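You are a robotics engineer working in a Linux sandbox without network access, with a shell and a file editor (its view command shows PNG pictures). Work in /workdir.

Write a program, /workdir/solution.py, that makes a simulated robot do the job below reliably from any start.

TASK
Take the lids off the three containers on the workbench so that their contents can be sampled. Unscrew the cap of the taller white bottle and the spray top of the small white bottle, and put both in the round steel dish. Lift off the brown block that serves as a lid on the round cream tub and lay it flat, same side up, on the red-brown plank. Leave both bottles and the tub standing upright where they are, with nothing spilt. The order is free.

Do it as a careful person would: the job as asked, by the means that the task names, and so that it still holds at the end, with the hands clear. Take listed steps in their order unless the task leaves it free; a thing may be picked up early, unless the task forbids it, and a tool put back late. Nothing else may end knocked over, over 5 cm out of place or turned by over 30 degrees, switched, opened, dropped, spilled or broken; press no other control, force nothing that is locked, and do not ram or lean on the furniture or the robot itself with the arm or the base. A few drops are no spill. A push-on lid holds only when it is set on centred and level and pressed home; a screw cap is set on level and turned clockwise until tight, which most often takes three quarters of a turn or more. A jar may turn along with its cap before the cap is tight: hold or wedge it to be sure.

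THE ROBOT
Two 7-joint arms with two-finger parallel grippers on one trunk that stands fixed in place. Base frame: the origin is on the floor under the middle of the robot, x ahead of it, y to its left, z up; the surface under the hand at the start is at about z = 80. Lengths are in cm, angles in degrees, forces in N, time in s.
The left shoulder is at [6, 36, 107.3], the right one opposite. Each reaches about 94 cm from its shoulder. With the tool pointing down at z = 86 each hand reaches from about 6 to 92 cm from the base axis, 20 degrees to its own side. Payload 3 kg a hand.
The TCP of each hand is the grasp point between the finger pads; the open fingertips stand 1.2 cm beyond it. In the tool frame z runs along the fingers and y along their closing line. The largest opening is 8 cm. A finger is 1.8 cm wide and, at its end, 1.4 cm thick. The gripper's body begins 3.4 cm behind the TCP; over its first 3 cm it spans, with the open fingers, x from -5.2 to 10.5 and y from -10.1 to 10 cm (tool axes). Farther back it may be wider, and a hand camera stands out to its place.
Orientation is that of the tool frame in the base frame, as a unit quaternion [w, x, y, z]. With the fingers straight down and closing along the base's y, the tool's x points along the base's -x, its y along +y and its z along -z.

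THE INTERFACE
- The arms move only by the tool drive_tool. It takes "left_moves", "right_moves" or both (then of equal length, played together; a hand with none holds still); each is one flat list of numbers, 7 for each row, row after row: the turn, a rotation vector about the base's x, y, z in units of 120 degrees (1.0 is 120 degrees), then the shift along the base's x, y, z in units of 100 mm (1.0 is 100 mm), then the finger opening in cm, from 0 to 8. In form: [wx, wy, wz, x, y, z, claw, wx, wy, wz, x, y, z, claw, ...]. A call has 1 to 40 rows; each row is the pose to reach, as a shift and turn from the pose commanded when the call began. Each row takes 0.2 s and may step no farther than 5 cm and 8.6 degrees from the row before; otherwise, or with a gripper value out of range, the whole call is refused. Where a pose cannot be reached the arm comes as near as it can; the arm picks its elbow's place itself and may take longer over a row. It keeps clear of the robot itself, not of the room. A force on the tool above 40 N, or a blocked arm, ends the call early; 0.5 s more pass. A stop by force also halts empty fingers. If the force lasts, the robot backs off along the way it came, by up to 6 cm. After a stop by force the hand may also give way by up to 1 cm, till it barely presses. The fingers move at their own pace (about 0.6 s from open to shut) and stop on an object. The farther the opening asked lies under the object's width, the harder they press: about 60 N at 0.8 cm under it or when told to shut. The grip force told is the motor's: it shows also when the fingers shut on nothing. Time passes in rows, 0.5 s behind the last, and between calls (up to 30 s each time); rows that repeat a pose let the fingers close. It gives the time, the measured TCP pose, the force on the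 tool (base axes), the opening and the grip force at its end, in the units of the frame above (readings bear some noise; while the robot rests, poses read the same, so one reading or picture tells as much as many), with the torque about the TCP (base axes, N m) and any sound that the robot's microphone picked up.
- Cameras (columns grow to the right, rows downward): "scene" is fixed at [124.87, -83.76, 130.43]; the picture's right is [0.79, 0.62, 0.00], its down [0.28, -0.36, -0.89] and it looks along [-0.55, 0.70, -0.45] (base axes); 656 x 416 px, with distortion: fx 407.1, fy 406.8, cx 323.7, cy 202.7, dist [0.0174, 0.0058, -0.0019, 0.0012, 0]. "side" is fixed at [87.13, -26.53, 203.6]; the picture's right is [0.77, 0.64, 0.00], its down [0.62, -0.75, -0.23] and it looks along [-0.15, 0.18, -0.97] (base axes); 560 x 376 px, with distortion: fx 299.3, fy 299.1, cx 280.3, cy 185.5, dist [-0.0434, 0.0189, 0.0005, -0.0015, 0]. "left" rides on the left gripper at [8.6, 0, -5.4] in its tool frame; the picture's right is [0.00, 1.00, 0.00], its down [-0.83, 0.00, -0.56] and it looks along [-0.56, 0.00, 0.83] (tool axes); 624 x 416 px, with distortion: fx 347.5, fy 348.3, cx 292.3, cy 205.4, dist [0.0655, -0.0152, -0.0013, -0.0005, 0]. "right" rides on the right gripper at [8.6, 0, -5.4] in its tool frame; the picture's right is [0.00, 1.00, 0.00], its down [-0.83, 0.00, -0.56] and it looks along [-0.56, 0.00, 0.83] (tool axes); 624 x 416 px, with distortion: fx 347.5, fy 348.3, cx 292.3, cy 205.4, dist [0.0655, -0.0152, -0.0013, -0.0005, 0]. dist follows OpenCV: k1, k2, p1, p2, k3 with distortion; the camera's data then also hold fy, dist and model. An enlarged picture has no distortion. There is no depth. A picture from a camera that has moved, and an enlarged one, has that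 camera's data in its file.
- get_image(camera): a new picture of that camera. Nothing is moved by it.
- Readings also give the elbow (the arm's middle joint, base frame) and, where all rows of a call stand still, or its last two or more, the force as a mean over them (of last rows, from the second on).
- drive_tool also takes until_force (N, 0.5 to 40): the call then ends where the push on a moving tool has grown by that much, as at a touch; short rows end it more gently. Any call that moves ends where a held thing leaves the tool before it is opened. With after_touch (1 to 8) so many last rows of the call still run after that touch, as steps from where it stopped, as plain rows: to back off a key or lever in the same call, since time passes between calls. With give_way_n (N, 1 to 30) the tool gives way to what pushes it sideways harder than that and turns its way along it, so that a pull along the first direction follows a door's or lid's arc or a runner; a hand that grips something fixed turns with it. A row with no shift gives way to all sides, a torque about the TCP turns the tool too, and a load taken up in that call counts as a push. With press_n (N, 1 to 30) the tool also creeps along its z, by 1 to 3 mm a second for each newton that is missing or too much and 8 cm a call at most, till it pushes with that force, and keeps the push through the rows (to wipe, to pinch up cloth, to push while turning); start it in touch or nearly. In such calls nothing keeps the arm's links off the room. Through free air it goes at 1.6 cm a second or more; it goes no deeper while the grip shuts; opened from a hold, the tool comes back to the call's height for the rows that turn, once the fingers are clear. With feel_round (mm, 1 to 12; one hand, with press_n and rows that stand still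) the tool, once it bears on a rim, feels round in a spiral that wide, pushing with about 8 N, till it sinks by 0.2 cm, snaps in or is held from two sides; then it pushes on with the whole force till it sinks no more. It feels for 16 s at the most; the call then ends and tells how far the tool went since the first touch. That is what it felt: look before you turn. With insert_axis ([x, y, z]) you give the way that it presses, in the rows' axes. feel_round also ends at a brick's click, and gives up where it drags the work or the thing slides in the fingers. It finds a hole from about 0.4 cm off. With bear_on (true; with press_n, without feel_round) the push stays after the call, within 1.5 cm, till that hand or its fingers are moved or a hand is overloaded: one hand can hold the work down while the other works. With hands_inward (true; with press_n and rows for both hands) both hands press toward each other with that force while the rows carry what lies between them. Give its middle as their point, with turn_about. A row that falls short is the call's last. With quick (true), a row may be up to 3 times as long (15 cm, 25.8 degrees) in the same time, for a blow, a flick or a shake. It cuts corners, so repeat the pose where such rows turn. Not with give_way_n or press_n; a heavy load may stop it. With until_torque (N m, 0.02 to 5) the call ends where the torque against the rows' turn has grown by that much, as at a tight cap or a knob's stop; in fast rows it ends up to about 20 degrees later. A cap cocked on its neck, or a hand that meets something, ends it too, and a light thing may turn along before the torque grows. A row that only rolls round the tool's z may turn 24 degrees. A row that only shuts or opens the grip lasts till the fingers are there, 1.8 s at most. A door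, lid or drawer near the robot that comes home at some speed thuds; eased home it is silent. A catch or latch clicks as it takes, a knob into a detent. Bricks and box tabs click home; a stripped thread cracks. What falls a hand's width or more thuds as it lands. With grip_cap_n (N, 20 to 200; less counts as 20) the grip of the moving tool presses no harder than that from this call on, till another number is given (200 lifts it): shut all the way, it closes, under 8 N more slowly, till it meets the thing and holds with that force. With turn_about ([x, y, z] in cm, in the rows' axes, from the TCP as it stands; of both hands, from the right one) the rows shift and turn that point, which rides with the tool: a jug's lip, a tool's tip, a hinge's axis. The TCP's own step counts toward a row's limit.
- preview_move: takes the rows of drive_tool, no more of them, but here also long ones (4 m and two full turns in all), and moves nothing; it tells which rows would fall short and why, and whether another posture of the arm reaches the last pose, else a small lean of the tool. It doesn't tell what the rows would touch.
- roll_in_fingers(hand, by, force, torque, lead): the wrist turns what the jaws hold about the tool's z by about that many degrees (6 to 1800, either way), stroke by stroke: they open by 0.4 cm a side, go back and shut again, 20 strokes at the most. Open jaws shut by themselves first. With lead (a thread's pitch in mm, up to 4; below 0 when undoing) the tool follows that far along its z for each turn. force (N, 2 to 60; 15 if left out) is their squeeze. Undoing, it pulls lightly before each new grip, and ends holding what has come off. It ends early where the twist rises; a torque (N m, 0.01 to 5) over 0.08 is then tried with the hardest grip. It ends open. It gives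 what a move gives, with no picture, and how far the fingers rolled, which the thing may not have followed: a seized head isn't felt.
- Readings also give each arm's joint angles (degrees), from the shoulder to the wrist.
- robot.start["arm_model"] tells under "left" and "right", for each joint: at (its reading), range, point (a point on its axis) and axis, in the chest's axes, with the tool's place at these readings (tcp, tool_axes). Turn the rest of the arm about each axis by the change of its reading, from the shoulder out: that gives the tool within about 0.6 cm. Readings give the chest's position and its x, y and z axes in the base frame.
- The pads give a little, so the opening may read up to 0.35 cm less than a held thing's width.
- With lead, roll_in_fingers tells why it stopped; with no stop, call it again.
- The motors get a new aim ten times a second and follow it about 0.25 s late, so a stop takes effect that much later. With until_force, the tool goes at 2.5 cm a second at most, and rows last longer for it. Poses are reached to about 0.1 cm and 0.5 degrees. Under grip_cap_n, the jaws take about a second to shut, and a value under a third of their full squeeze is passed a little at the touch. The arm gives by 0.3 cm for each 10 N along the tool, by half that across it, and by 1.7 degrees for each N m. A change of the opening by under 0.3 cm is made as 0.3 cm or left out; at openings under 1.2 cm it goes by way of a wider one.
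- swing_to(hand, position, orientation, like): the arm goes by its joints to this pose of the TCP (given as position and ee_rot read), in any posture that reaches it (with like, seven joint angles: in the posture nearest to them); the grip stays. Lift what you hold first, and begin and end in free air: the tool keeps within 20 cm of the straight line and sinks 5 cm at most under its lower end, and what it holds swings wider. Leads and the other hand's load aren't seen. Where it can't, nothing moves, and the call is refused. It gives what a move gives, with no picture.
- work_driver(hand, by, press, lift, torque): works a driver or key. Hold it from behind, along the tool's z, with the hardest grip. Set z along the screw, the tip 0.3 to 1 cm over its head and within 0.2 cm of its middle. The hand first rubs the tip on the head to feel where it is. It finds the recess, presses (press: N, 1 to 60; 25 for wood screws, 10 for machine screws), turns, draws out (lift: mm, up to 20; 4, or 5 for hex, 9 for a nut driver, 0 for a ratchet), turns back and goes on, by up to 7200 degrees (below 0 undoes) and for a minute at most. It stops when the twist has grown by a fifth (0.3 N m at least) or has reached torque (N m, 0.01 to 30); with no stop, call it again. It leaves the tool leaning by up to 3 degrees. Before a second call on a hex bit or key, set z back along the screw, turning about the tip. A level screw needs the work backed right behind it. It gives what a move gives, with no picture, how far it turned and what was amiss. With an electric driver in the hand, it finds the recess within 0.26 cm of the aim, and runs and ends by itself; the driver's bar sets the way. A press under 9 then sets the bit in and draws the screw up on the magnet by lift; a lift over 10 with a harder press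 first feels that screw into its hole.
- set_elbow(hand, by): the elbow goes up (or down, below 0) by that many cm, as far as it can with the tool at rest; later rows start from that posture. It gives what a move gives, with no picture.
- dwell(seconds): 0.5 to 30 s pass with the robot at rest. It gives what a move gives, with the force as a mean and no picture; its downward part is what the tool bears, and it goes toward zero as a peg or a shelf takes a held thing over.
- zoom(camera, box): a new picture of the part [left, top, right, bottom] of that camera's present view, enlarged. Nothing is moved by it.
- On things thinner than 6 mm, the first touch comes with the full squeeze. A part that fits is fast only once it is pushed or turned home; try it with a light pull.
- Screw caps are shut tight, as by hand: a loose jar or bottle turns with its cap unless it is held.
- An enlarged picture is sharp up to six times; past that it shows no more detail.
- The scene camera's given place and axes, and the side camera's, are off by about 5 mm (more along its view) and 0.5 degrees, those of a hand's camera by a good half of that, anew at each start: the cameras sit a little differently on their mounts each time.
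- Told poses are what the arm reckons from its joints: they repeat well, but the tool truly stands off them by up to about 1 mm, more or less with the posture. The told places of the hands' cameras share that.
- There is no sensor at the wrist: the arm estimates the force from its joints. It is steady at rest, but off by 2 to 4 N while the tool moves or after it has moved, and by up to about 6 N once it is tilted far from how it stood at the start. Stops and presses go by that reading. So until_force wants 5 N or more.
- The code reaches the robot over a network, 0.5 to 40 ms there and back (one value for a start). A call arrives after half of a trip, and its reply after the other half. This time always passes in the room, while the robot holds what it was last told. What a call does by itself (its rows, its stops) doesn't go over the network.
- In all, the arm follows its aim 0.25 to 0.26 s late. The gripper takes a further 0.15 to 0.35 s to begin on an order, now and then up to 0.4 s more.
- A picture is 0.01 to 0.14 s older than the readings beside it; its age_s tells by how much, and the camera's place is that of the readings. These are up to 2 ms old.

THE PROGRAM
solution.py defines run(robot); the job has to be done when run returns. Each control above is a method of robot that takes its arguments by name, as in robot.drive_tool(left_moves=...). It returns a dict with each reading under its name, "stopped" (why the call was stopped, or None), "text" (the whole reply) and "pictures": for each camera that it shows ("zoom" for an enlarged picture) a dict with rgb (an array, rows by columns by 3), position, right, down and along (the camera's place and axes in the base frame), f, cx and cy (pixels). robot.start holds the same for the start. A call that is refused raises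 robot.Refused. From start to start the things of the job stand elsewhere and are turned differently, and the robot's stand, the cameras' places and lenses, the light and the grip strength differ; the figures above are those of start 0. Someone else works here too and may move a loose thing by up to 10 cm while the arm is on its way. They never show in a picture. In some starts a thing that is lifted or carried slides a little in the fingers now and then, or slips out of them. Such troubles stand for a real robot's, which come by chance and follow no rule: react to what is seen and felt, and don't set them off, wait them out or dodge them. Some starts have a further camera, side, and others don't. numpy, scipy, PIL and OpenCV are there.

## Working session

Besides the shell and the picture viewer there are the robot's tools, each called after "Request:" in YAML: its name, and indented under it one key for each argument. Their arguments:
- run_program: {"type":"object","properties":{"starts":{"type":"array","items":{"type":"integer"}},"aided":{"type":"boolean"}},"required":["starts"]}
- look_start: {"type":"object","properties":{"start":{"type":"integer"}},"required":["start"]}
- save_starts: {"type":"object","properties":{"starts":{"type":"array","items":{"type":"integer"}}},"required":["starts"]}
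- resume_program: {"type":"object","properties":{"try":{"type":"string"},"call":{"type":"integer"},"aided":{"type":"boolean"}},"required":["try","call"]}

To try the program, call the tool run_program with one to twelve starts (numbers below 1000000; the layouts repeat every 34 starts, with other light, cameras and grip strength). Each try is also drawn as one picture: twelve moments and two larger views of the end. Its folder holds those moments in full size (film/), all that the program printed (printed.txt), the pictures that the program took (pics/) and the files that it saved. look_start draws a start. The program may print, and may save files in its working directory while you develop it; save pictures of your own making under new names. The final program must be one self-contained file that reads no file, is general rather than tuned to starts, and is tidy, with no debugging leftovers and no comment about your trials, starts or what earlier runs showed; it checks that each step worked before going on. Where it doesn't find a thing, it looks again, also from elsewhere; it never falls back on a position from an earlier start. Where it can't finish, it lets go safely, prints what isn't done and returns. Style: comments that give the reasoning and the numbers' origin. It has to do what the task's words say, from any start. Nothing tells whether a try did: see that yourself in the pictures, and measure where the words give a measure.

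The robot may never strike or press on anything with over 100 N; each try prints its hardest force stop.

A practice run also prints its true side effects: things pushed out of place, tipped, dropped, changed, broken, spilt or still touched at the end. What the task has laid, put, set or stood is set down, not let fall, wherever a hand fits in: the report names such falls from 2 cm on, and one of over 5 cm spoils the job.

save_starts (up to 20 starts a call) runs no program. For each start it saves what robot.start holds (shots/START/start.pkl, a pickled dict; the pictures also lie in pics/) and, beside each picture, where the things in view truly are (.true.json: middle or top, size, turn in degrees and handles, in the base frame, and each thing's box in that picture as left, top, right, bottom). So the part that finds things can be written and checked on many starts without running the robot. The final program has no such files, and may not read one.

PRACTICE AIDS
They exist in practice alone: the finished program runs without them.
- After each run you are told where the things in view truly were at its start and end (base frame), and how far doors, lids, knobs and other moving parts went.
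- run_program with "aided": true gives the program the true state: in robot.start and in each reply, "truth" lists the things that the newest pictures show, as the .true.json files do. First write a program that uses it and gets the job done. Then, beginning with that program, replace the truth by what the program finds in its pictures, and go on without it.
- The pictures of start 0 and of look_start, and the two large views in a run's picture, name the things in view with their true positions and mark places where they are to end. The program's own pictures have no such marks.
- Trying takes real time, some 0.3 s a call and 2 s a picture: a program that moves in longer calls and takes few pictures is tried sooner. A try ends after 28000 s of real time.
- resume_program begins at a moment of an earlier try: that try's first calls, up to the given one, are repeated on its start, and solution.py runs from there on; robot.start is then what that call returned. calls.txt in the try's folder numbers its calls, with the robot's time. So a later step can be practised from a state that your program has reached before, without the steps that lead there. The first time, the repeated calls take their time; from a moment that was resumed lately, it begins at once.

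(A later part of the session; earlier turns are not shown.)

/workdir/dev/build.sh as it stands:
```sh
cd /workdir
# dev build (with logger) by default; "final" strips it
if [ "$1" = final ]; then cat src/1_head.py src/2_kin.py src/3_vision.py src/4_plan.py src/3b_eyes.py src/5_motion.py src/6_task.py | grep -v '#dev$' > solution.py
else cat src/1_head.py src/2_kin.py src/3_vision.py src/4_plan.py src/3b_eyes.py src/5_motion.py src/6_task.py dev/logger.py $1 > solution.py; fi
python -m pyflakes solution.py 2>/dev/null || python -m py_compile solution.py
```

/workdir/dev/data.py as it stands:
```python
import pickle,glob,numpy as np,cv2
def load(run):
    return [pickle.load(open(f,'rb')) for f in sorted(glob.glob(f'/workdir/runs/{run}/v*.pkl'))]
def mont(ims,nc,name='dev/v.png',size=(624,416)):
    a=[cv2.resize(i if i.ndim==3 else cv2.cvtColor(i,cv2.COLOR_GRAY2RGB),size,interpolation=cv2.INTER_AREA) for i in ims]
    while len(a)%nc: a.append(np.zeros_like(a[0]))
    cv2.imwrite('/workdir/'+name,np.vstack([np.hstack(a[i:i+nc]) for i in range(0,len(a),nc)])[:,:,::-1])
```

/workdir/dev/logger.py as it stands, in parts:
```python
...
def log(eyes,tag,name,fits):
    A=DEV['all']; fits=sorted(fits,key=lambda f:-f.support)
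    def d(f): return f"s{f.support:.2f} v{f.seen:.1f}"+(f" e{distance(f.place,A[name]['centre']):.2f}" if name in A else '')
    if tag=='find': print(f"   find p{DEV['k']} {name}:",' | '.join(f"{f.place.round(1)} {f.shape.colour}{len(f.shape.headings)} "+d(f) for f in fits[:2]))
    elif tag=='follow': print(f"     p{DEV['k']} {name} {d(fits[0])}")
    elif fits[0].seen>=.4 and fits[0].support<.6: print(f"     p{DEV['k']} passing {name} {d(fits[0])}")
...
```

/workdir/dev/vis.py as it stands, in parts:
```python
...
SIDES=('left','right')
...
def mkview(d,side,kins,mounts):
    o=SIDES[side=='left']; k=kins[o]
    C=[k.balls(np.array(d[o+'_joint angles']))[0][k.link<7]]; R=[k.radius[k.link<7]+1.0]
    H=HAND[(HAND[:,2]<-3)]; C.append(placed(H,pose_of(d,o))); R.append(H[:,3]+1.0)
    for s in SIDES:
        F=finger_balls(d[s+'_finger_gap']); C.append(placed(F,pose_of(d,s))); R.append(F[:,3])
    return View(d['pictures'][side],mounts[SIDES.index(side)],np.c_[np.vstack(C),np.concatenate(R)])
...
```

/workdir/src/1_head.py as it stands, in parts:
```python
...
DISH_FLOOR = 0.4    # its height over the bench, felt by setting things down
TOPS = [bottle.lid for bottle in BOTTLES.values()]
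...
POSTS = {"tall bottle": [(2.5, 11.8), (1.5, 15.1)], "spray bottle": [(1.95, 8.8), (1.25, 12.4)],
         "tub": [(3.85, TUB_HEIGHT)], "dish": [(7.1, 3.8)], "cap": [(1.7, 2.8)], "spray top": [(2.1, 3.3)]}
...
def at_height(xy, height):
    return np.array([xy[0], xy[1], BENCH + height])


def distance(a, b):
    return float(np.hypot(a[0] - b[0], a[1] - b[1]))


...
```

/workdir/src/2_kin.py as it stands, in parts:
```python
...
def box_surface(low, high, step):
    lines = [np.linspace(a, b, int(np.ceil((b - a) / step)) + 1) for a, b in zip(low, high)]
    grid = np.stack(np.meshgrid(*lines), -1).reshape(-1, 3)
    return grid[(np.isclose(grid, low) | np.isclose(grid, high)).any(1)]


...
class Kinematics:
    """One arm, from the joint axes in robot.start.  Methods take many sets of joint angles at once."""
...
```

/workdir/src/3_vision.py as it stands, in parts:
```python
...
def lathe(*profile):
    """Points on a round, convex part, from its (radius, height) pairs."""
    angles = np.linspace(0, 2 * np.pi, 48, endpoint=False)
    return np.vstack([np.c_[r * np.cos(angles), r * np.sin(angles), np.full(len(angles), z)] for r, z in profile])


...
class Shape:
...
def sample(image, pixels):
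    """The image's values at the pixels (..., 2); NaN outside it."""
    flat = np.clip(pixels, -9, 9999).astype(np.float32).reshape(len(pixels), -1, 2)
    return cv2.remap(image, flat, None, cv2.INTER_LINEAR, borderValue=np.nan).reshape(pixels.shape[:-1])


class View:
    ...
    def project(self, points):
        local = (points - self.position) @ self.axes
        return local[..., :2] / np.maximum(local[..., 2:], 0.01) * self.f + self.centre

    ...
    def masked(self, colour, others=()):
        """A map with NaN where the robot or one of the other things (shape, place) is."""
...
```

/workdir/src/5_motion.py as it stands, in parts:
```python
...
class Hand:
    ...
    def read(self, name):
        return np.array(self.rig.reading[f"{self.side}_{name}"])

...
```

```bash
cd /workdir && head -16 runs/020_start13/printed.txt | cut -c1-200; cd dev && python -c "
from data import *
D=load('020_start13')
for i,d in enumerate(D):
    if i in(24,25,26,27,40,41,42,43,44): print(i,d['tag'],d['all']['dish']['centre'],d['all']['cap']['centre'],d['all']['spray top']['centre'],d['left_position'])
mont([D[k]['pictures'][D[k]['side']]['rgb'] for k in (26,27,41,42,43,51)],3,size=(468,312))"
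```

```text
STEP the bench has not been looked over call 0 t 0.0
   find p8 plank: [ 89.2 -24.1   2.5   0. ] red18 s0.93 v4.9 e0.08 | [ 92.5 -23.9   2.5   0. ] red18 s0.75 v4.7 e3.31
   find p8 tall bottle: [76.9 13.1  0.   0. ] pale1 s0.83 v5.4 e0.09 | [76.9 13.1  0.   0. ] pale1 s0.82 v5.4 e0.09
   find p8 dish: [59.8 31.9  0.   0. ] pale1 s0.89 v4.8 e0.12 | [59.8 31.9  0.   0. ] pale1 s0.89 v4.8 e0.13
   find p8 spray bottle: [69.2  7.5  0.   0. ] pale1 s0.86 v5.6 e0.07 | [69.2  7.5  0.   0. ] pale1 s0.86 v5.6 e0.07
   find p8 tub: [ 73. -10.   0.   0.] pale1 s0.61 v5.8 e0.04 | [ 91.8 -60.1   0.    0. ] pale1 s0.34 v2.0 e53.53
   find p8 block: [ 72.9 -10.1  89.6   8.5] cork12 s0.97 v5.4 e0.18 | [72.9 -6.9 89.7  8.5] cork12 s0.58 v5.2 e3.12
STEP the block is not on the plank call 24 t 23.3
     p9 plank s1.00 v1.0 e0.06
     p10 block s0.99 v1.0 e0.18
     p11 block s1.00 v0.5 e0.19
     p11 passing dish s0.47 v0.9 e0.74
     p12 block s1.00 v0.8 e0.21
     p12 passing tall bottle s0.42 v0.6 e0.05
   find p12 tall bottle: 
     p13 plank s1.00 v0.1 e0.01
24 unscrew/confirm/look/snap [59.8, 32.0, 81.9] [62.9, 13.1, 94.4] [69.1, 7.5, 89.8] [62.93, 13.13, 102.93]
25 open_bottle/put_in_dish/look/snap [59.8, 32.0, 81.9] [59.8, 33.8, 86.8] [69.1, 7.5, 89.8] [59.85, 33.66, 87.0]
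26 put_in_dish/set_down/dbg/snap [60.1, 32.0, 81.9] [59.9, 33.7, 81.2] [69.1, 7.5, 89.8] [59.83, 33.63, 84.12]
27 put_in_dish/set_down/look/snap [60.1, 32.0, 81.9] [59.9, 33.7, 81.2] [69.1, 7.5, 89.8] [59.76, 33.67, 102.99]
40 unscrew/confirm/look/snap [60.1, 32.0, 81.9] [59.9, 33.7, 81.2] [65.1, 7.4, 89.8] [65.21, 7.37, 103.03]
41 open_bottle/put_in_dish/look/snap [60.1, 32.0, 81.9] [59.9, 33.7, 81.2] [58.7, 31.1, 86.8] [58.64, 31.0, 87.08]
42 put_in_dish/set_down/dbg/snap [60.1, 32.0, 81.9] [60.0, 33.8, 81.2] [59.0, 31.4, 81.1] [58.69, 31.02, 84.29]
43 put_in_dish/set_down/look/snap [60.1, 32.0, 81.9] [60.0, 33.8, 81.2] [59.0, 31.4, 81.1] [58.61, 30.97, 102.93]
44 put_back/view/look/snap [60.1, 32.0, 81.9] [60.0, 33.8, 81.2] [59.0, 31.4, 81.1] [52.16, 14.91, 110.03]
```

View /workdir/dev/v.png

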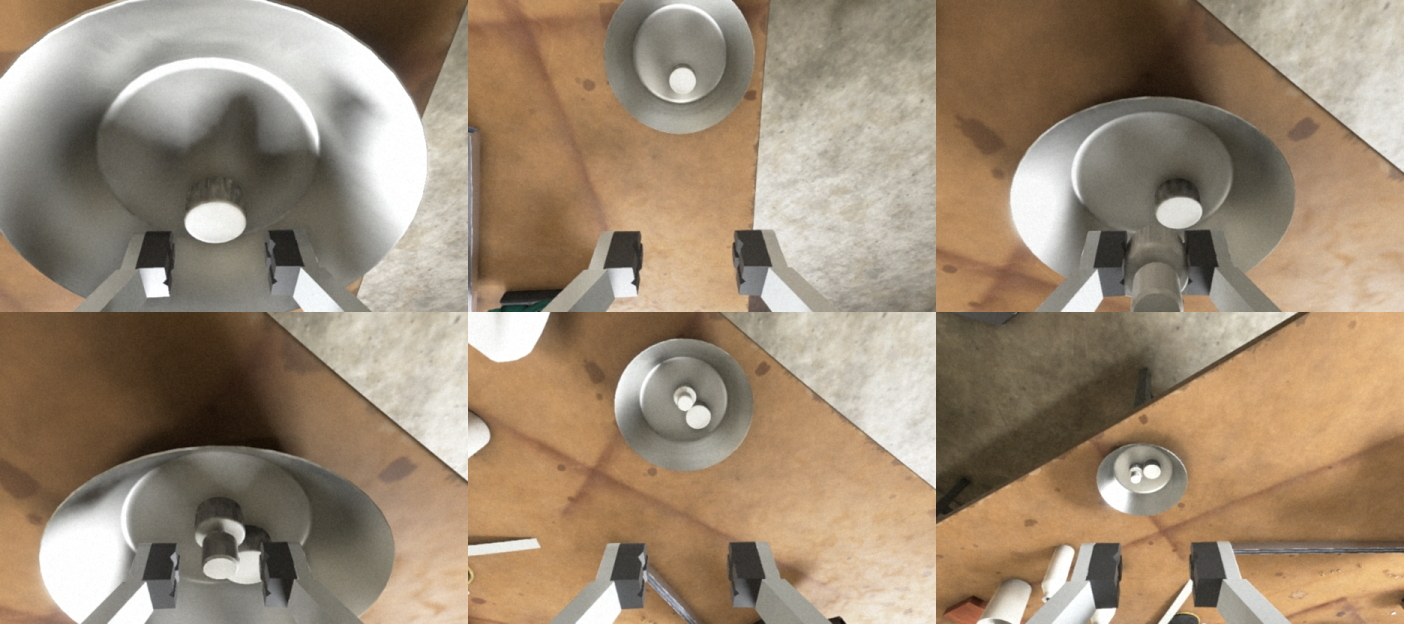

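```bash
cd /workdir && python - <<'EOF'
s=open('dev/logger.py').read()
s=s.replace("DEV={","def flog(*a):\n    with open('log.txt','a') as f: print(*a,file=f)\nDEV={",1)
head,tail=s.split("DEV={",1)
tail=tail.replace("print(","flog(")
open('dev/logger.py','w').write(head+"DEV={"+tail)
EOF
cat > dev/sum.py <<'EOF'
import sys,glob,re,collections
S=collections.defaultdict(list)
for d in sorted(glob.glob(f'/workdir/runs/{sys.argv[1]}_start*')):
    try: L=open(d+'/log.txt').read().splitlines()
    except OSError: continue
    print('==',d.split('/')[-1],'|',open(d+'/printed.txt').read().strip()[-400:].replace('\n',' | '))
    for l in L:
        if 'STOP' in l or 'JUMP' in l or ('find' in l and 'p8 ' not in l): print('  ',l[:200])
        m=re.match(r'\s+(find )?p\d+ ([a-z ]+?):? (\[.*?\] \w+ )?s([\d.]+) v([\d.]+)( e([\d.]+))?',l)
        if m and not m[2].startswith('passing'): S[(m[1] or '')+m[2]].append((float(m[4]),float(m[7] or 0),d[-3:]+l.split()[0]))
        m=re.match(r'\s+pull ([\d.]+)',l)
        if m: S['pull'].append((float(m[1]),0,''))
for k,v in S.items():
    if k=='pull': print(k,sorted({x[0] for x in v if .38<x[0]<.66}))
    else: print(k,len(v),'low',[(x[0],x[2]) for x in sorted(v)[:3]],'err',sorted(x[1] for x in v)[-3:])
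EOF
sh dev/build.sh
```

```text
(no output)
```

Request:
run_program:
  starts: [15,17,18,20,21,22,23,24]
  aided: true

```text
start 15: the program ran to its end; ended at 309 s after 233 calls; force stops 0; side effects: none; picture: runs/021_start15/film.png
truly, at the start (base frame, cm): refill bottle middle [59.9, 6.5, 87.4], turned -76.0 degrees; steel parts dish middle [65.7, 39.6, 81.9], turned -170.0 degrees; small spray bottle middle [66.1, 19.7, 85.1], turned -66.0 degrees; sanding block middle [78.0, -5.0, 90.0], turned 90.0 degrees; hardwood plank middle [77.8, -36.7, 80.9], turned -71.0 degrees; bottle cap middle [59.9, 6.5, 94.3], turned -76.0 degrees; spray button middle [66.1, 19.7, 91.5], slid to -0.0 (shut 0.0, open 0.4); sprayer collar middle [66.1, 19.7, 89.8], turned -66.0 degrees; screw tub middle [78.0, -5.0, 84.3], turned 90.0 degrees
truly, at the end (base frame, cm): refill bottle middle [59.8, 6.5, 87.4], turned -76.0 degrees; steel parts dish middle [65.7, 39.6, 81.9], turned -171.0 degrees; small spray bottle middle [66.1, 19.9, 85.1], turned -63.0 degrees; sanding block middle [77.9, -36.7, 83.3], turned 109.0 degrees; hardwood plank middle [77.8, -36.7, 80.9], turned -71.0 degrees; spray button middle [65.0, 42.0, 82.8], slid to -0.0 (shut 0.0, open 0.4); sprayer collar middle [65.0, 42.0, 81.1], turned -7.0 degrees; bottle cap middle [66.5, 38.3, 81.2], turned -78.0 degrees
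truly, parts that move: spray button slides from 0 (shut) to 4 (open) mm: -0 at the start, -0 to -0 on the way, -0 at the end
the cap is not where it was; looking again

start 17: the program ran to its end; ended at 303 s after 253 calls; force stops 0; side effects: none; picture: runs/021_start17/film.png
truly, at the start (base frame, cm): refill bottle middle [65.2, 21.1, 87.4], turned 112.0 degrees; steel parts dish middle [71.4, 33.9, 81.9], turned -89.0 degrees; small spray bottle middle [55.7, 26.3, 85.1], turned -27.0 degrees; sanding block middle [68.0, -5.0, 90.0], turned 90.0 degrees; hardwood plank middle [76.0, -30.8, 80.9], turned 4.0 degrees; spray button middle [55.7, 26.3, 91.5], slid to -0.0 (shut 0.0, open 0.4); bottle cap middle [65.2, 21.1, 94.3], turned 112.0 degrees; sprayer collar middle [55.7, 26.3, 89.8], turned -27.0 degrees; screw tub middle [68.0, -5.0, 84.3], turned 90.0 degrees
truly, at the end (base frame, cm): refill bottle middle [65.1, 21.1, 87.4], turned 115.0 degrees; steel parts dish middle [71.5, 33.9, 81.9], turned -89.0 degrees; small spray bottle middle [55.7, 26.4, 85.1], turned -24.0 degrees; sanding block middle [76.2, -30.8, 83.3], turned 4.0 degrees; hardwood plank middle [76.0, -30.8, 80.9], turned 3.0 degrees
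truly, parts that move: spray button slides from 0 (shut) to 4 (open) mm: -0 at the start, -0 to -0 on the way, -0 at the end; battery release button slides from 0 (shut) to 4 (open) mm: -0 at the start, -0 to -0 on the way, -0 at the end
the spray top is not where it was; looking again

start 18: the program ran to its end; ended at 274 s after 212 calls; force stops 0; side effects: none; picture: runs/021_start18/film.png
truly, at the start (base frame, cm): refill bottle middle [66.1, 23.9, 87.4], turned 117.0 degrees; steel parts dish middle [61.9, 64.0, 81.9], turned 93.0 degrees; small spray bottle middle [49.7, 23.5, 85.1], turned -78.0 degrees; sanding block middle [68.0, 0.0, 90.0], turned 90.0 degrees; hardwood plank middle [65.2, -33.9, 80.9], turned 58.0 degrees; spray button middle [49.7, 23.5, 91.5], slid to -0.0 (shut 0.0, open 0.4); sprayer collar middle [49.7, 23.5, 89.8], turned -78.0 degrees; bottle cap middle [66.1, 23.9, 94.3], turned 117.0 degrees; screw tub middle [68.0, 0.0, 84.3], turned 90.0 degrees
truly, at the end (base frame, cm): refill bottle middle [65.7, 23.8, 87.4], turned 123.0 degrees; steel parts dish middle [61.7, 64.0, 81.9], turned 93.0 degrees; small spray bottle middle [49.7, 23.4, 85.1], turned -78.0 degrees; sanding block middle [65.2, -33.9, 83.3], turned 58.0 degrees; hardwood plank middle [65.2, -33.9, 80.9], turned 58.0 degrees
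truly, parts that move: spray button slides from 0 (shut) to 4 (open) mm: -0 at the start, -0 to -0 on the way, -0 at the end; battery release button slides from 0 (shut) to 4 (open) mm: -0 at the start, -0 to -0 on the way, -0 at the end; blower trigger slides from 0 (shut) to 7 (open) mm: -0 at the start, -0 to -0 on the way, -0 at the end

start 20: the program ran to its end; ended at 328 s after 249 calls; force stops 1, the hardest at 40 N; side effects: none; picture: runs/021_start20/film.png
truly, at the start (base frame, cm): refill bottle middle [55.4, 14.0, 87.4], turned -77.0 degrees; steel parts dish middle [61.1, 57.6, 81.9], turned 41.0 degrees; small spray bottle middle [65.7, 10.5, 85.1], turned 119.0 degrees; sanding block middle [68.0, -5.0, 90.0], turned 90.0 degrees; hardwood plank middle [59.2, -30.7, 80.9], turned -137.0 degrees; bottle cap middle [55.4, 14.0, 94.3], turned -77.0 degrees; spray button middle [65.7, 10.5, 91.5], slid to -0.0 (shut 0.0, open 0.4); sprayer collar middle [65.7, 10.5, 89.8], turned 119.0 degrees; screw tub middle [68.0, -5.0, 84.3], turned 90.0 degrees
truly, at the end (base frame, cm): refill bottle middle [55.4, 13.9, 87.4], turned -76.0 degrees; steel parts dish middle [60.9, 57.8, 81.9], turned 40.0 degrees; small spray bottle middle [65.8, 10.5, 85.1], turned 124.0 degrees; sanding block middle [59.2, -30.7, 83.3], turned 43.0 degrees; hardwood plank middle [59.2, -30.7, 80.9], turned -137.0 degrees; spray button middle [60.3, 57.3, 82.8], slid to -0.0 (shut 0.0, open 0.4); sprayer collar middle [60.3, 57.3, 81.1], turned 108.0 degrees
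truly, parts that move: spray button slides from 0 (shut) to 4 (open) mm: -0 at the start, -0 to -0 on the way, -0 at the end; blower trigger slides from 0 (shut) to 7 (open) mm: -0 at the start, -0 to -0 on the way, -0 at the end; battery release button slides from 0 (shut) to 4 (open) mm: -0 at the start, -0 to -0 on the way, -0 at the end

start 21: the program ran to its end; ended at 435 s after 349 calls; force stops 1, the hardest at 40 N; side effects: none; picture: runs/021_start21/film.png
truly, at the start (base frame, cm): refill bottle middle [49.1, 17.6, 87.4], turned 29.0 degrees; steel parts dish middle [66.8, 47.7, 81.9], turned -120.0 degrees; small spray bottle middle [71.7, 20.8, 85.1], turned -11.0 degrees; sanding block middle [68.0, -10.0, 90.0], turned 90.0 degrees; hardwood plank middle [63.9, -47.2, 80.9], turned 175.0 degrees; bottle cap middle [49.1, 17.6, 94.3], turned 29.0 degrees; spray button middle [71.7, 20.8, 91.5], slid to -0.0 (shut 0.0, open 0.4); sprayer collar middle [71.7, 20.8, 89.8], turned -11.0 degrees; screw tub middle [68.0, -10.0, 84.3], turned 90.0 degrees
truly, at the end (base frame, cm): refill bottle middle [49.1, 17.6, 87.4], turned 30.0 degrees; steel parts dish middle [66.7, 47.7, 81.9], turned -121.0 degrees; small spray bottle middle [71.7, 20.7, 85.1], turned -12.0 degrees; sanding block middle [64.0, -47.1, 83.3], turned 175.0 degrees; hardwood plank middle [63.9, -47.2, 80.9], turned 175.0 degrees; spray button middle [65.9, 50.2, 82.8], slid to -0.0 (shut 0.0, open 0.4); bottle cap middle [67.0, 46.2, 81.2], turned -90.0 degrees; sprayer collar middle [65.9, 50.2, 81.1], turned -102.0 degrees
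truly, parts that move: spray button slides from 0 (shut) to 4 (open) mm: -0 at the start, -0 to -0 on the way, -0 at the end; battery release button slides from 0 (shut) to 4 (open) mm: -0 at the start, -0 to -0 on the way, -0 at the end
the block cannot be found; looking again
the cap is not where it was; looking again
the spray top is not where it was; looking again
the cap is not where it was; looking again

start 22: the program ran to its end; ended at 537 s after 393 calls; force stops 0; side effects: none; picture: runs/021_start22/film.png
truly, at the start (base frame, cm): refill bottle middle [72.3, 10.9, 87.4], turned -88.0 degrees; steel parts dish middle [65.5, 35.1, 81.9], turned 56.0 degrees; small spray bottle middle [58.3, 18.1, 85.1], turned 99.0 degrees; sanding block middle [73.0, -10.0, 90.0], turned 90.0 degrees; hardwood plank middle [87.8, -32.1, 80.9], turned 143.0 degrees; spray button middle [58.3, 18.1, 91.5], slid to -0.0 (shut 0.0, open 0.4); sprayer collar middle [58.3, 18.1, 89.8], turned 100.0 degrees; bottle cap middle [72.3, 10.9, 94.3], turned -88.0 degrees; screw tub middle [73.0, -10.0, 84.3], turned 90.0 degrees
truly, at the end (base frame, cm): refill bottle middle [72.3, 10.5, 87.4], turned -83.0 degrees; steel parts dish middle [65.6, 35.1, 81.9], turned 56.0 degrees; small spray bottle middle [58.2, 18.1, 85.1], turned 99.0 degrees; sanding block middle [87.6, -31.9, 83.3], turned 143.0 degrees; hardwood plank middle [87.8, -32.1, 80.9], turned 143.0 degrees; bottle cap middle [63.9, 34.8, 81.2], turned -175.0 degrees; spray button middle [67.4, 36.7, 82.8], slid to -0.0 (shut 0.0, open 0.4); sprayer collar middle [67.4, 36.7, 81.1], turned 87.0 degrees
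truly, parts that move: spray button slides from 0 (shut) to 4 (open) mm: -0 at the start, -0 to -0 on the way, -0 at the end; blower trigger slides from 0 (shut) to 7 (open) mm: -0 at the start, -0 to -0 on the way, -0 at the end; battery release button slides from 0 (shut) to 4 (open) mm: -0 at the start, -0 to -0 on the way, -0 at the end
the spray top is not where it was; looking again
the spray top cannot be found; looking again
the spray top cannot be found; looking again
the spray top cannot be found; looking again
the spray top cannot be found; looking again
the spray top cannot be found; looking again
not done: the spray top is not in the dish

start 23: the program ran to its end; ended at 311 s after 242 calls; force stops 0; side effects: none; picture: runs/021_start23/film.png
truly, at the start (base frame, cm): refill bottle middle [64.7, -0.6, 87.4], turned -112.0 degrees; steel parts dish middle [69.0, 41.8, 81.9], turned 178.0 degrees; small spray bottle middle [77.4, 16.7, 85.1], turned -56.0 degrees; sanding block middle [73.0, -10.0, 90.0], turned 90.0 degrees; hardwood plank middle [82.1, -20.1, 80.9], turned -1.0 degrees; bottle cap middle [64.7, -0.6, 94.3], turned -112.0 degrees; spray button middle [77.4, 16.7, 91.5], slid to -0.0 (shut 0.0, open 0.4); sprayer collar middle [77.4, 16.7, 89.8], turned -56.0 degrees; screw tub middle [73.0, -10.0, 84.3], turned 90.0 degrees
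truly, at the end (base frame, cm): refill bottle middle [64.6, -0.6, 87.4], turned -113.0 degrees; steel parts dish middle [69.0, 41.9, 81.9], turned 178.0 degrees; small spray bottle middle [77.5, 16.8, 85.1], turned -58.0 degrees; sanding block middle [82.1, -20.1, 83.3], turned 179.0 degrees; hardwood plank middle [82.1, -20.1, 80.9], turned -1.0 degrees; spray button middle [68.6, 41.3, 82.8], slid to -0.0 (shut 0.0, open 0.4)
truly, parts that move: spray button slides from 0 (shut) to 4 (open) mm: -0 at the start, -0 to -0 on the way, -0 at the end; blower trigger slides from 0 (shut) to 7 (open) mm: -0 at the start, -0 to -0 on the way, -0 at the end

start 24: the program ran to its end; ended at 318 s after 250 calls; force stops 0; side effects: none; picture: runs/021_start24/film.png
truly, at the start (base frame, cm): refill bottle middle [72.0, 27.0, 87.4], turned 94.0 degrees; steel parts dish middle [70.5, 45.5, 81.9], turned -43.0 degrees; small spray bottle middle [72.2, 12.4, 85.1], turned -77.0 degrees; sanding block middle [73.0, -5.0, 90.0], turned 90.0 degrees; hardwood plank middle [91.2, -23.3, 80.9], turned -4.0 degrees; bottle cap middle [72.0, 27.0, 94.3], turned 94.0 degrees; spray button middle [72.2, 12.4, 91.5], slid to -0.0 (shut 0.0, open 0.4); sprayer collar middle [72.2, 12.4, 89.8], turned -77.0 degrees; screw tub middle [73.0, -5.0, 84.3], turned 90.0 degrees
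truly, at the end (base frame, cm): refill bottle middle [72.1, 27.1, 87.4], turned 93.0 degrees; steel parts dish middle [70.5, 45.6, 81.9], turned -43.0 degrees; small spray bottle middle [72.2, 12.3, 85.1], turned -75.0 degrees; sanding block middle [91.2, -23.2, 83.3], turned -3.0 degrees; hardwood plank middle [91.2, -23.3, 80.9], turned -4.0 degrees
truly, parts that move: spray button slides from 0 (shut) to 4 (open) mm: -0 at the start, -0 to -0 on the way, -0 at the end; battery release button slides from 0 (shut) to 4 (open) mm: -0 at the start, -0 to -0 on the way, -0 at the end; blower trigger slides from 0 (shut) to 7 (open) mm: -0 at the start, -0 to -0 on the way, -0 at the end
```

```bash
cd /workdir; python dev/sum.py 021 | grep -v 'find p.*\(spray top\|cap\)' | cut -c1-230
```

```text
== 021_start15 | the cap is not where it was; looking again
== 021_start17 | the spray top is not where it was; looking again
== 021_start18 | 
      find p20 dish: [72.6 51.3  0.   0. ] pale1 s0.42 v0.5 e16.64 | [62.  63.9  0.   0. ] pale1 s0.39 v0.9 e0.15
   JUMP call 106 let_go_of_bottle/release/set_claw/drive tall bottle  0.5 [66.2, 23.8, 87.4] [65.8, 24.1, 87.4] 0
== 021_start20 | 
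      STOP call 213 put_back/shift_bottle/set_claw/drive stopped in row 1 (left hand): the force on the tool passed its limit at 40 N (the readings are from after the 
== 021_start21 | the block cannot be found; looking again | the cap is not where it was; looking again | the spray top is not where it was; looking again | the cap is not where it was; looking again
      find p10 block: [72.8 -2.  89.6  0. ] cork12 s0.58 v1.4 e9.38 | [ 73.7  -4.6 172.3   0. ] cork12 s0.47 v1.9 e7.82
      find p11 block: [72.6 -2.  92.4  0. ] cork12 s0.38 v2.4 e9.20 | [ 73.1  -6.9 167.3   0. ] cork12 s0.37 v3.0 e5.95
      find p12 block: [72.6 -2.  92.4  0. ] cork12 s0.38 v2.4 e9.20 | [ 73.1  -6.9 167.3   0. ] cork12 s0.37 v3.0 e5.95
      find p13 block: [ 93.6  19.3 130.4   0. ] cork12 s0.51 v1.9 e38.92 | [67.4 -5.   8.4  0. ] cork12 s0.39 v2.4 e5.00
      find p14 block: [ 96.9  15.4 126.9   0. ] cork12 s0.59 v1.9 e38.53 | [73.4 22.5 64.3  0. ] cork12 s0.37 v3.0 e32.90
      find p16 tub: [ 67.8 -10.1   0.    0. ] pale1 s0.48 v1.9 e0.23 | [93.5 -9.2  0.   0. ] pale1 s0.15 v1.5 e25.48
      find p19 block: [ 67.8 -10.   89.7   8.5] cork12 s1.00 v1.3 e0.23 | [ 67.7 -12.9  87.6   8.5] cork12 s0.66 v1.6 e2.90
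      STOP call 135 put_in_dish/set_down/touch_down/drive stopped in row 6 (left hand): the force on the tool passed its limit at 40 N (the readings are from after the 
      find p52 tall bottle: [47.4 18.5  0.   0. ] pale1 s0.20 v0.8 e1.94 | [42.3 17.3  0.   0. ] pale1 s0.15 v1.0 e6.77
== 021_start22 | the spray top is not where it was; looking again | the spray top cannot be found; looking again | the spray top cannot be found; looking again | the spray top cannot be found; looking again | the spray top cannot 
      STOP call 113 work/open_bottle/unscrew/drive stopped in row 3 (left hand): the torque grew by the amount asked; the commanded pose is now the measured one
== 021_start23 | 
== 021_start24 | 
      find p12 tall bottle: 
find plank 8 low [(0.92, 't23find'), (0.93, 't22find'), (0.94, 't24find')] err [0.1, 0.12, 0.3]
find tall bottle 9 low [(0.2, 't21find'), (0.85, 't22find'), (0.86, 't17find')] err [0.2, 0.33, 1.94]
find dish 9 low [(0.42, 't18find'), (0.83, 't22find'), (0.85, 't15find')] err [0.24, 0.28, 16.64]
find spray bottle 8 low [(0.78, 't20find'), (0.81, 't22find'), (0.87, 't24find')] err [0.19, 0.22, 0.27]
find tub 9 low [(0.22, 't21find'), (0.48, 't21find'), (0.58, 't23find')] err [0.23, 0.28, 53.24]
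find block 14 low [(0.35, 't21find'), (0.38, 't21find'), (0.38, 't21find')] err [9.38, 38.53, 38.92]
plank 32 low [(0.99, 't23p9'), (0.99, 't22p89'), (0.99, 't15p15')] err [0.16, 0.18, 0.21]
block 40 low [(0.91, 't17p48'), (0.93, 't20p49'), (0.94, 't18p43')] err [0.53, 0.54, 0.76]
dish 50 low [(0.96, 't15p37'), (0.96, 't24p44'), (0.96, 't24p16')] err [0.33, 0.35, 0.35]
tall bottle 64 low [(0.55, 't21p30'), (0.78, 't15p20'), (0.82, 't20p20')] err [0.36, 0.37, 0.37]
pull [0.39, 0.4, 0.41, 0.42, 0.43, 0.44, 0.45, 0.51, 0.56, 0.59, 0.62, 0.64, 0.65]
cap 20 low [(0.4, 't15p24'), (0.44, 't21p34'), (0.49, 't21p65')] err [0.88, 0.9, 0.91]
find cap 18 low [(0.4, 't15find'), (0.41, 't21find'), (0.43, 't21find')] err [0.41, 3.03, 15.87]
spray bottle 67 low [(0.7, 't20p43'), (0.76, 't20p27'), (0.81, 't20p40')] err [0.31, 0.32, 0.39]
spray top 17 low [(0.43, 't21p55'), (0.48, 't24p40'), (0.48, 't17p34')] err [0.39, 0.41, 0.89]
tub 8 low [(0.99, 't17p46'), (1.0, 't15p46'), (1.0, 't22p88')] err [0.19, 0.21, 0.24]
find spray top 35 low [(0.42, 't21find'), (0.43, 't22find'), (0.43, 't22find')] err [27.58, 28.07, 28.17]
```

```bash
cd /workdir && grep -B2 -A3 'pull 0.5[0-9]' runs/021*/log.txt | cut -c11-150; grep -A3 'torque grew' runs/021_start22/log.txt | cut -c1-100; cd dev && python -c "
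from data import *
ims=[]
for r,ks in (('021_start15',(24,)),('021_start21',(34,55,65)),('021_start24',(40,)),('021_start17',(34,)),('021_start22',(44,45,46))):
    D=load(r)
    for k in ks:
        d=D[k]; print(r,k,d['tag'],d['all']['dish']['centre'],d['all']['cap']['centre'],d['all']['spray top']['centre'],d['all']['spray top']['tilt'],d['left_position'])
        ims.append(d['pictures'][d['side']]['rgb'][0:240,112:472])
mont(ims,3,size=(468,312))"
```

```text
tart18/log.txt-      pull 0.41 [  0.3  -0.9 -12.1] 0.01 2.74
tart18/log.txt-      stroke tall bottle [-0.8 -1.4  0.3] -0.08 2.74
tart18/log.txt:      pull 0.56 [-1.8  0.8 -3.4] -0.17 2.74
tart18/log.txt-     p22 dish s1.00 v0.7 e0.09
tart18/log.txt-     p24 cap s0.83 v1.0 e0.10
tart18/log.txt-JUMP call 106 let_go_of_bottle/release/set_claw/drive tall bottle  0.5 [66.2, 23.8, 87.4] [65.8, 24.1, 87.4] 0

tart21/log.txt-      pull 0.41 [  0.2  -2.  -11.2] 0.11 2.32
tart21/log.txt-      stroke spray bottle [-1.1 -4.  -1.4] 0.13 2.28
tart21/log.txt:      pull 0.59 [-0.9 -1.8 -1.1] 0.22 2.28
tart21/log.txt-     p53 dish s1.00 v0.7 e0.05
tart21/log.txt-     p55 spray top s0.43 v0.9 e0.89
tart21/log.txt-   find p55 spray top: [66.5 49.7  0.   0.4] grey1 s0.42 v1.0 e0.72 | [63.5 49.5  0.   0.4] grey1 s0.38 v1.0 e2.54

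tart22/log.txt-      pull 0.41 [  3.5  -1.5 -12.5] -0.03 2.74
tart22/log.txt-      stroke tall bottle [ 0.2 -0.6 -0.1] 0.07 2.77
tart22/log.txt:      pull 0.51 [ 1.8 -0.7 -1. ] 0.01 2.63
tart22/log.txt-   STOP call 113 work/open_bottle/unscrew/drive stopped in row 3 (left hand): the torque grew by the amount asked; the comman
tart22/log.txt-      stroke tall bottle [ 2.1 -3.9 -0.4] 0.05 2.74
tart22/log.txt-      pull 0.78 [ 2.1 -2.7 -2.1] -0.06 2.74
   STOP call 113 work/open_bottle/unscrew/drive stopped in row 3 (left hand): the torque grew by the
      stroke tall bottle [ 2.1 -3.9 -0.4] 0.05 2.74
      pull 0.78 [ 2.1 -2.7 -2.1] -0.06 2.74
     p25 dish s1.00 v0.6 e0.20
021_start15 24 put_in_dish/set_down/look/snap [65.7, 39.6, 81.9] [66.4, 38.3, 81.2] [66.1, 19.7, 89.8] 0 [66.37, 38.33, 103.01]
021_start21 34 put_in_dish/set_down/look/snap [66.7, 47.7, 81.9] [67.0, 46.2, 81.2] [71.7, 20.8, 89.8] 0 [66.8, 46.29, 103.03]
021_start21 55 put_in_dish/set_down/look/snap [66.7, 47.7, 81.9] [67.0, 46.2, 81.2] [65.9, 50.2, 81.1] 0 [66.04, 49.51, 102.94]
021_start21 65 inspect/view/look/snap [66.7, 47.7, 81.9] [67.0, 46.2, 81.2] [65.9, 50.2, 81.1] 0 [53.89, 53.78, 109.92]
021_start24 40 put_in_dish/set_down/look/snap [70.5, 45.6, 81.9] [71.3, 47.1, 81.2] [70.3, 44.8, 81.1] 0 [70.03, 44.22, 102.97]
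021_start17 34 put_in_dish/set_down/look/snap [71.5, 33.9, 81.9] [72.1, 32.6, 81.2] [70.9, 36.7, 81.1] 0 [70.98, 35.71, 102.96]
021_start22 44 view/hunt/tour/snap [65.6, 35.1, 81.9] [63.9, 34.8, 81.2] [67.4, 36.7, 81.1] 0 [78.27, 45.86, 110.0]
021_start22 45 view/hunt/tour/snap [65.6, 35.1, 81.9] [63.9, 34.8, 81.2] [67.4, 36.7, 81.1] 0 [51.24, 45.41, 109.96]
021_start22 46 view/hunt/tour/snap [65.6, 35.1, 81.9] [63.9, 34.8, 81.2] [67.4, 36.7, 81.1] 0 [59.41, 40.31, 110.01]
```

View /workdir/dev/v.png

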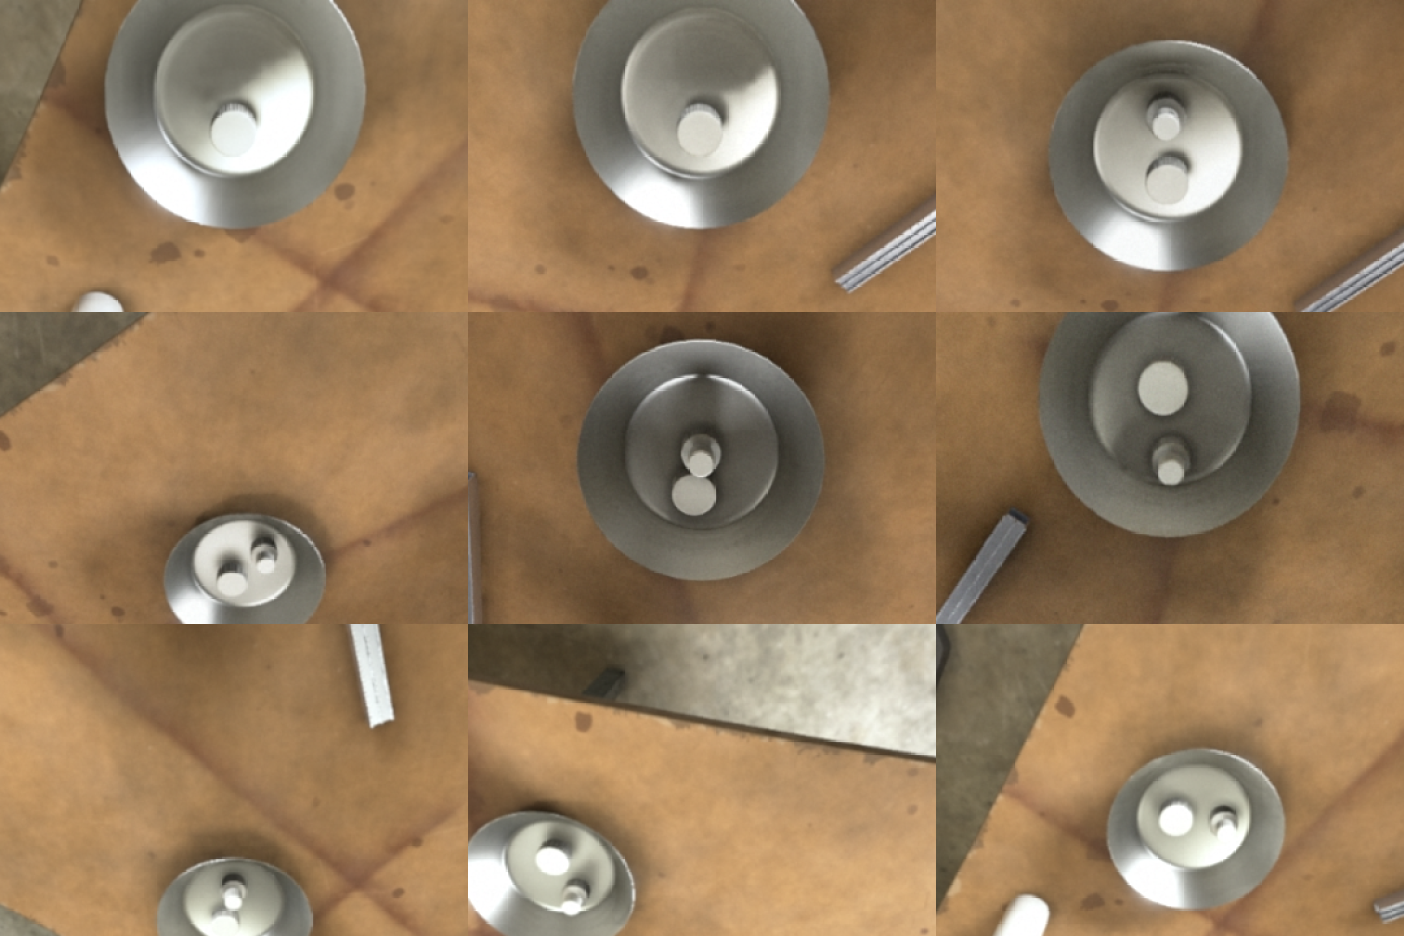

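```bash
cd /workdir/dev && cat > v8.py <<'EOF'
from vis import *
import glob
res=[]
def cover(name): return Shape([lathe((POSTS[name][0][0]+0.3,0),(POSTS[name][0][0]+0.3,POSTS[name][0][1]-0.8 if name=='cap' else 3.5))],'pale',0.4)
for run in sorted(glob.glob('/workdir/runs/02[01]_start*')):
    run=run.split('/')[-1]; D=load(run); kins={s:Kinematics(D[0],s) for s in SIDES}
    for i,d in enumerate(D):
        if i<9 or d['side']!='left' or d['left_position'][2]<102: continue
        A=d['all']; dish=d['things']['dish']
        if distance(d['left_position'],dish)>17: continue
        v=mkview(d,'left',kins,d['mounts'].copy())
        g=box_surface((-3.3,-3.3,0),(3.3,3.3,0),0.1); g=g[np.hypot(g[:,0],g[:,1])<3.2]+at_height(dish,DISH_FLOOR)
        px=v.project(g)
        if np.isfinite(sample(v.masked('grey'),px)).mean()<0.95: continue
        G=v.maps['grey']; v.maps['a']=np.abs(G-cv2.GaussianBlur(G,(0,0),2.0))
        v.maps['b']=np.hypot(cv2.Sobel(G,cv2.CV_32F,1,0),cv2.Sobel(G,cv2.CV_32F,0,1))/8
        isin={l:distance(A[l]['centre'],A['dish']['centre'])<5 and A[l]['foot_top_z'][0]<81 for l in TOPS}
        for lid in TOPS:
            o=[l for l in TOPS if l!=lid and isin[l]]
            oth=[(cover(l),np.r_[A[l]['centre'][:2]+np.random.normal(0,.2,2),0,DISH_FLOOR]) for l in o]
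            a=sample(v.masked('a',oth),px); b=sample(v.masked('b',oth),px)
            res.append((isin[lid],len(o),run[-2:]+f'p{i}'+lid[0],d['left_position'][2]>105,[np.mean(a>t) for t in(.03,.05,.08)]+[np.mean(b>t) for t in(.04,.06,.09)]))
for far in(0,1):
  for k in((1,0),(1,1),(0,0),(0,1)):
    R=[r for r in res if (r[0],r[1])==k and r[3]==far]
    if not R: continue
    M=np.array([r[4] for r in R]); f=np.min if k[0] else np.max
    print('far',far,'present',k[0],'other',k[1],len(R),f(M,0).round(3),np.median(M,0).round(3),R[(np.argmin if k[0] else np.argmax)(M[:,1])][2])
EOF
python v8.py
```

```text
far 0 present 1 other 0 9 [0.112 0.064 0.032 0.092 0.069 0.051] [0.132 0.098 0.062 0.141 0.08  0.055] 15p24c
far 0 present 1 other 1 18 [0. 0. 0. 0. 0. 0.] [0.107 0.08  0.037 0.096 0.063 0.038] 23p37c
far 0 present 0 other 1 9 [0.016 0.001 0.    0.047 0.022 0.007] [0.    0.    0.    0.024 0.    0.   ] 17p24s
far 1 present 1 other 0 25 [0.135 0.071 0.024 0.156 0.1   0.034] [0.194 0.134 0.079 0.262 0.163 0.101] 21p37c
far 1 present 1 other 1 122 [0. 0. 0. 0. 0. 0.] [0.149 0.108 0.075 0.18  0.136 0.086] 22p44c
far 1 present 0 other 0 28 [0. 0. 0. 0. 0. 0.] [0. 0. 0. 0. 0. 0.] 13p16c
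far 1 present 0 other 1 25 [0.01  0.003 0.001 0.097 0.07  0.028] [0.   0.   0.   0.02 0.   0.  ] 21p40s
```

```bash
cd /workdir/dev && python -c "
from data import *
ims=[]
for r,ks in (('021_start23',(22,23,35,36,37,44)),):
    D=load(r)
    for k in ks:
        d=D[k]; print(r,k,d['tag'],d['all']['dish']['centre'],d['all']['cap']['centre'],d['all']['spray top']['centre'],d['all']['spray top']['tilt'],d['left_position'],d['things'].get('cap'))
        ims.append(d['pictures'][d['side']]['rgb'][0:320,52:532])
mont(ims,3,size=(468,312))
D=load('021_start20')
for i,d in enumerate(D):
    if 'put_back' in d['tag'] or 'shift' in d['tag']: print(i,d['tag'],d['left_position'],d['left_ee_rot'],d['all']['spray bottle']['centre'],d['all']['spray bottle']['tilt'])
"; sed -n '208,218p' ../runs/021_start20/calls.txt | tr '\n' ';'
```

```text
021_start23 22 open_bottle/put_in_dish/look/snap [69.0, 41.8, 81.9] [70.5, 42.7, 86.8] [77.4, 16.7, 89.8] 0 [70.37, 42.62, 86.95] [ 70.37       42.62      205.1819256   5.95     ]
021_start23 23 put_in_dish/set_down/dbg/snap [69.0, 41.9, 81.9] [70.5, 42.8, 81.2] [77.4, 16.7, 89.8] 0 [70.44, 42.63, 84.17] [ 70.37       42.62      205.1819256   0.4      ]
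021_start23 35 open_bottle/put_in_dish/look/snap [69.0, 41.9, 81.9] [70.5, 42.8, 81.2] [67.9, 41.1, 86.9] 22 [67.78, 40.93, 87.0] [ 70.40095024  42.94874972 205.1819256    0.4       ]
021_start23 36 put_in_dish/set_down/dbg/snap [69.0, 41.9, 81.9] [70.6, 42.8, 81.2] [68.6, 41.3, 81.1] 0 [67.84, 40.9, 84.15] [ 70.46897136  42.87784682 205.1819256    0.4       ]
021_start23 37 put_in_dish/set_down/look/snap [69.0, 41.9, 81.9] [70.6, 42.8, 81.2] [68.6, 41.3, 81.1] 0 [67.82, 40.91, 103.03] [ 70.46897136  42.87784682 205.1819256    0.4       ]
021_start23 44 inspect/view/look/snap [69.0, 41.9, 81.9] [70.6, 42.8, 81.2] [68.6, 41.3, 81.1] 0 [56.04, 49.34, 109.99] [ 70.46897136  42.87784682 205.1819256    0.4       ]
208 286.9 s drive_tool;209 286.9 s get_image;210 288.1 s drive_tool;211 288.1 s get_image;212 290.4 s drive_tool;213 291.6 s drive_tool;214 292.3 s drive_tool;215 293.0 s drive_tool;216 297.7 s drive_tool;217 298.4 s drive_tool;218 299.9 s drive_tool;Traceback (most recent call last):
  File "<string>", line 12, in <module>
    if 'put_back' in d['tag'] or 'shift' in d['tag']: print(i,d['tag'],d['left_position'],d['left_ee_rot'],d['all']['spray bottle']['centre'],d['all']['spray bottle']['tilt'])
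                     ~^^^^^^^
KeyError: 'tag'
```

View /workdir/dev/v.png

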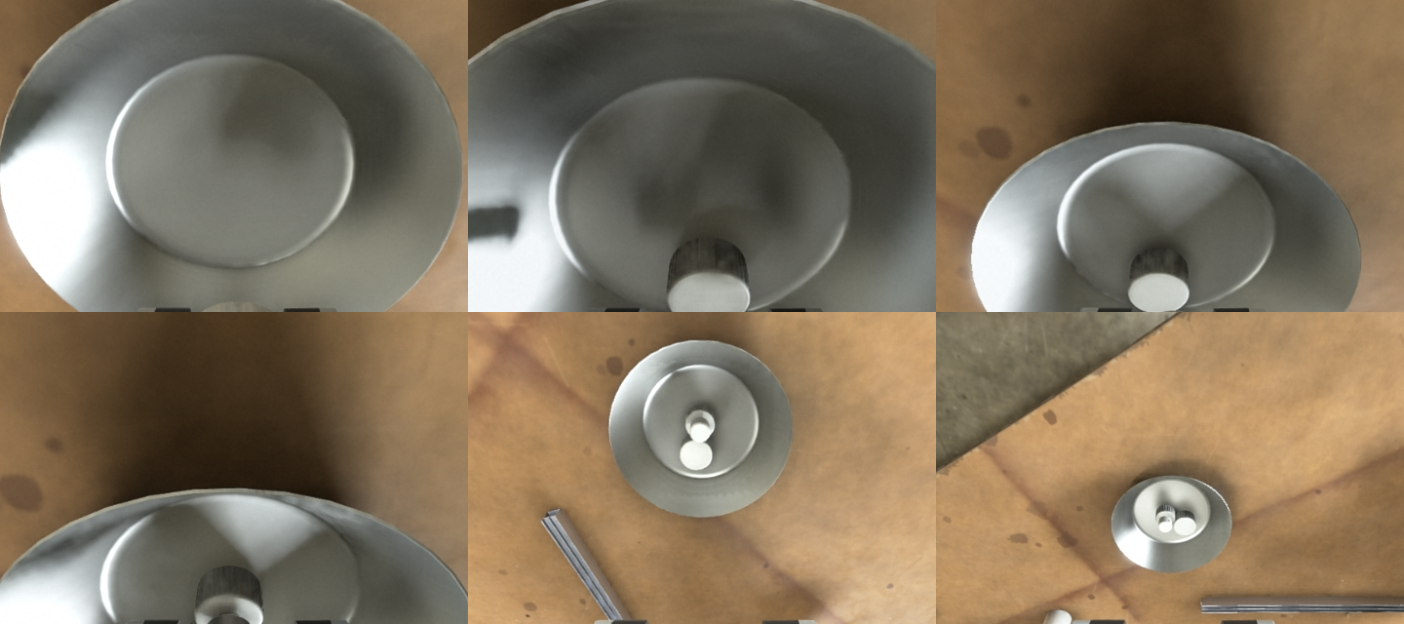

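```bash
cd /workdir/dev && python -c "
from data import *
D=load('021_start20')
for i,d in enumerate(D[1:],1):
    if i>38 and i<45: print(i,d['tag'],d['left_position'],d['left_ee_rot'],d['all']['spray bottle']['centre'],d['all']['spray bottle']['tilt'])
mont([D[k]['pictures'][D[k]['side']]['rgb'] for k in (42,43)]+[load('021_start21')[k]['pictures']['right']['rgb'] for k in (6,7)]+[load('021_start21')[k]['pictures'][s]['rgb'] for k,s in ((30,'right'),(52,'left'))],3,size=(468,312))
"; grep -n 'p3[0-4] \|p5[12]' ../runs/021_start21/log.txt | cut -c1-150; head -8 ../runs/021_start21/log.txt | cut -c1-170
```

```text
39 shift_bottle/confirm/look/snap [58.71, -1.54, 103.01] [0.003, 0.966, -0.257, 0.002] [58.8, -1.7, 85.1] 0
40 shift_bottle/confirm/look/snap [58.79, -1.65, 94.56] [0.003, 0.966, -0.258, 0.0] [58.8, -1.7, 85.1] 0
41 put_back/shift_bottle/look/snap [65.8, 10.5, 102.94] [0.0, 0.966, -0.258, 0.002] [65.8, 10.5, 85.1] 0
42 inspect/view/look/snap [42.45, 21.42, 109.98] [0.0, 0.259, 0.966, 0.001] [65.8, 10.5, 85.1] 0
43 inspect/view/look/snap [52.9, 18.07, 110.0] [0.0, 0.259, 0.966, 0.001] [65.8, 10.5, 85.1] 0
44 inspect/view/look/snap [48.19, 65.2, 109.99] [-0.001, 0.259, 0.966, 0.001] [65.8, 10.5, 85.1] 0
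30:     p30 tall bottle s0.55 v0.7 e0.18
31:     p30 passing dish s0.56 v1.0 e0.46
38:     p32 dish s1.00 v0.6 e0.06
40:     p34 cap s0.44 v1.0 e0.08
41:   find p34 cap: [69.5 47.9  0.   0.4] grey1 s0.46 v1.0 e3.03 | [69.5 48.2  0.   0.4] grey1 s0.44 v1.0 e3.14
60:     p51 spray bottle s0.99 v0.9 e0.18
61:     p51 passing dish s0.56 v0.8 e0.82
62:     p52 passing tall bottle s0.22 v0.8 e0.63
63:   find p52 tall bottle: [47.4 18.5  0.   0. ] pale1 s0.20 v0.8 e1.94 | [42.3 17.3  0.   0. ] pale1 s0.15 v1.0 e6.77
STEP the bench has not been looked over call 0 t 0.0
   find p8 plank: [ 63.9 -47.1 175.1   0. ] red18 s1.00 v2.8 e0.12 | [ 59.5 -46.7 175.2   0. ] red18 s0.79 v2.6 e4.44
   find p8 tall bottle: [49.  17.7  0.   0. ] pale1 s0.94 v2.2 e0.17 | [71.  21.7  0.   0. ] pale1 s0.21 v5.8 e22.26
   find p8 dish: [66.5 47.7  0.   0. ] pale1 s0.91 v3.8 e0.28 | [66.5 47.7  0.   0. ] pale1 s0.91 v3.8 e0.28
   find p8 spray bottle: [71.6 21.   0.   0. ] pale1 s0.89 v6.0 e0.22 | [71.6 20.9  0.   0. ] pale1 s0.88 v6.0 e0.20
   find p8 tub: [ 86.6 -59.9   0.    0. ] pale1 s0.22 v2.1 e53.24 | [96.3 17.9  0.   0. ] pale1 s0.15 v5.5 e39.73
   find p8 block: [ 71.3  -6.4 164.1   0. ] cork12 s0.35 v5.5 e4.89 | [73.5 -6.  87.8  0. ] cork12 s0.34 v5.8 e6.83
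STEP the block is not on the plank call 24 t 23.9
```

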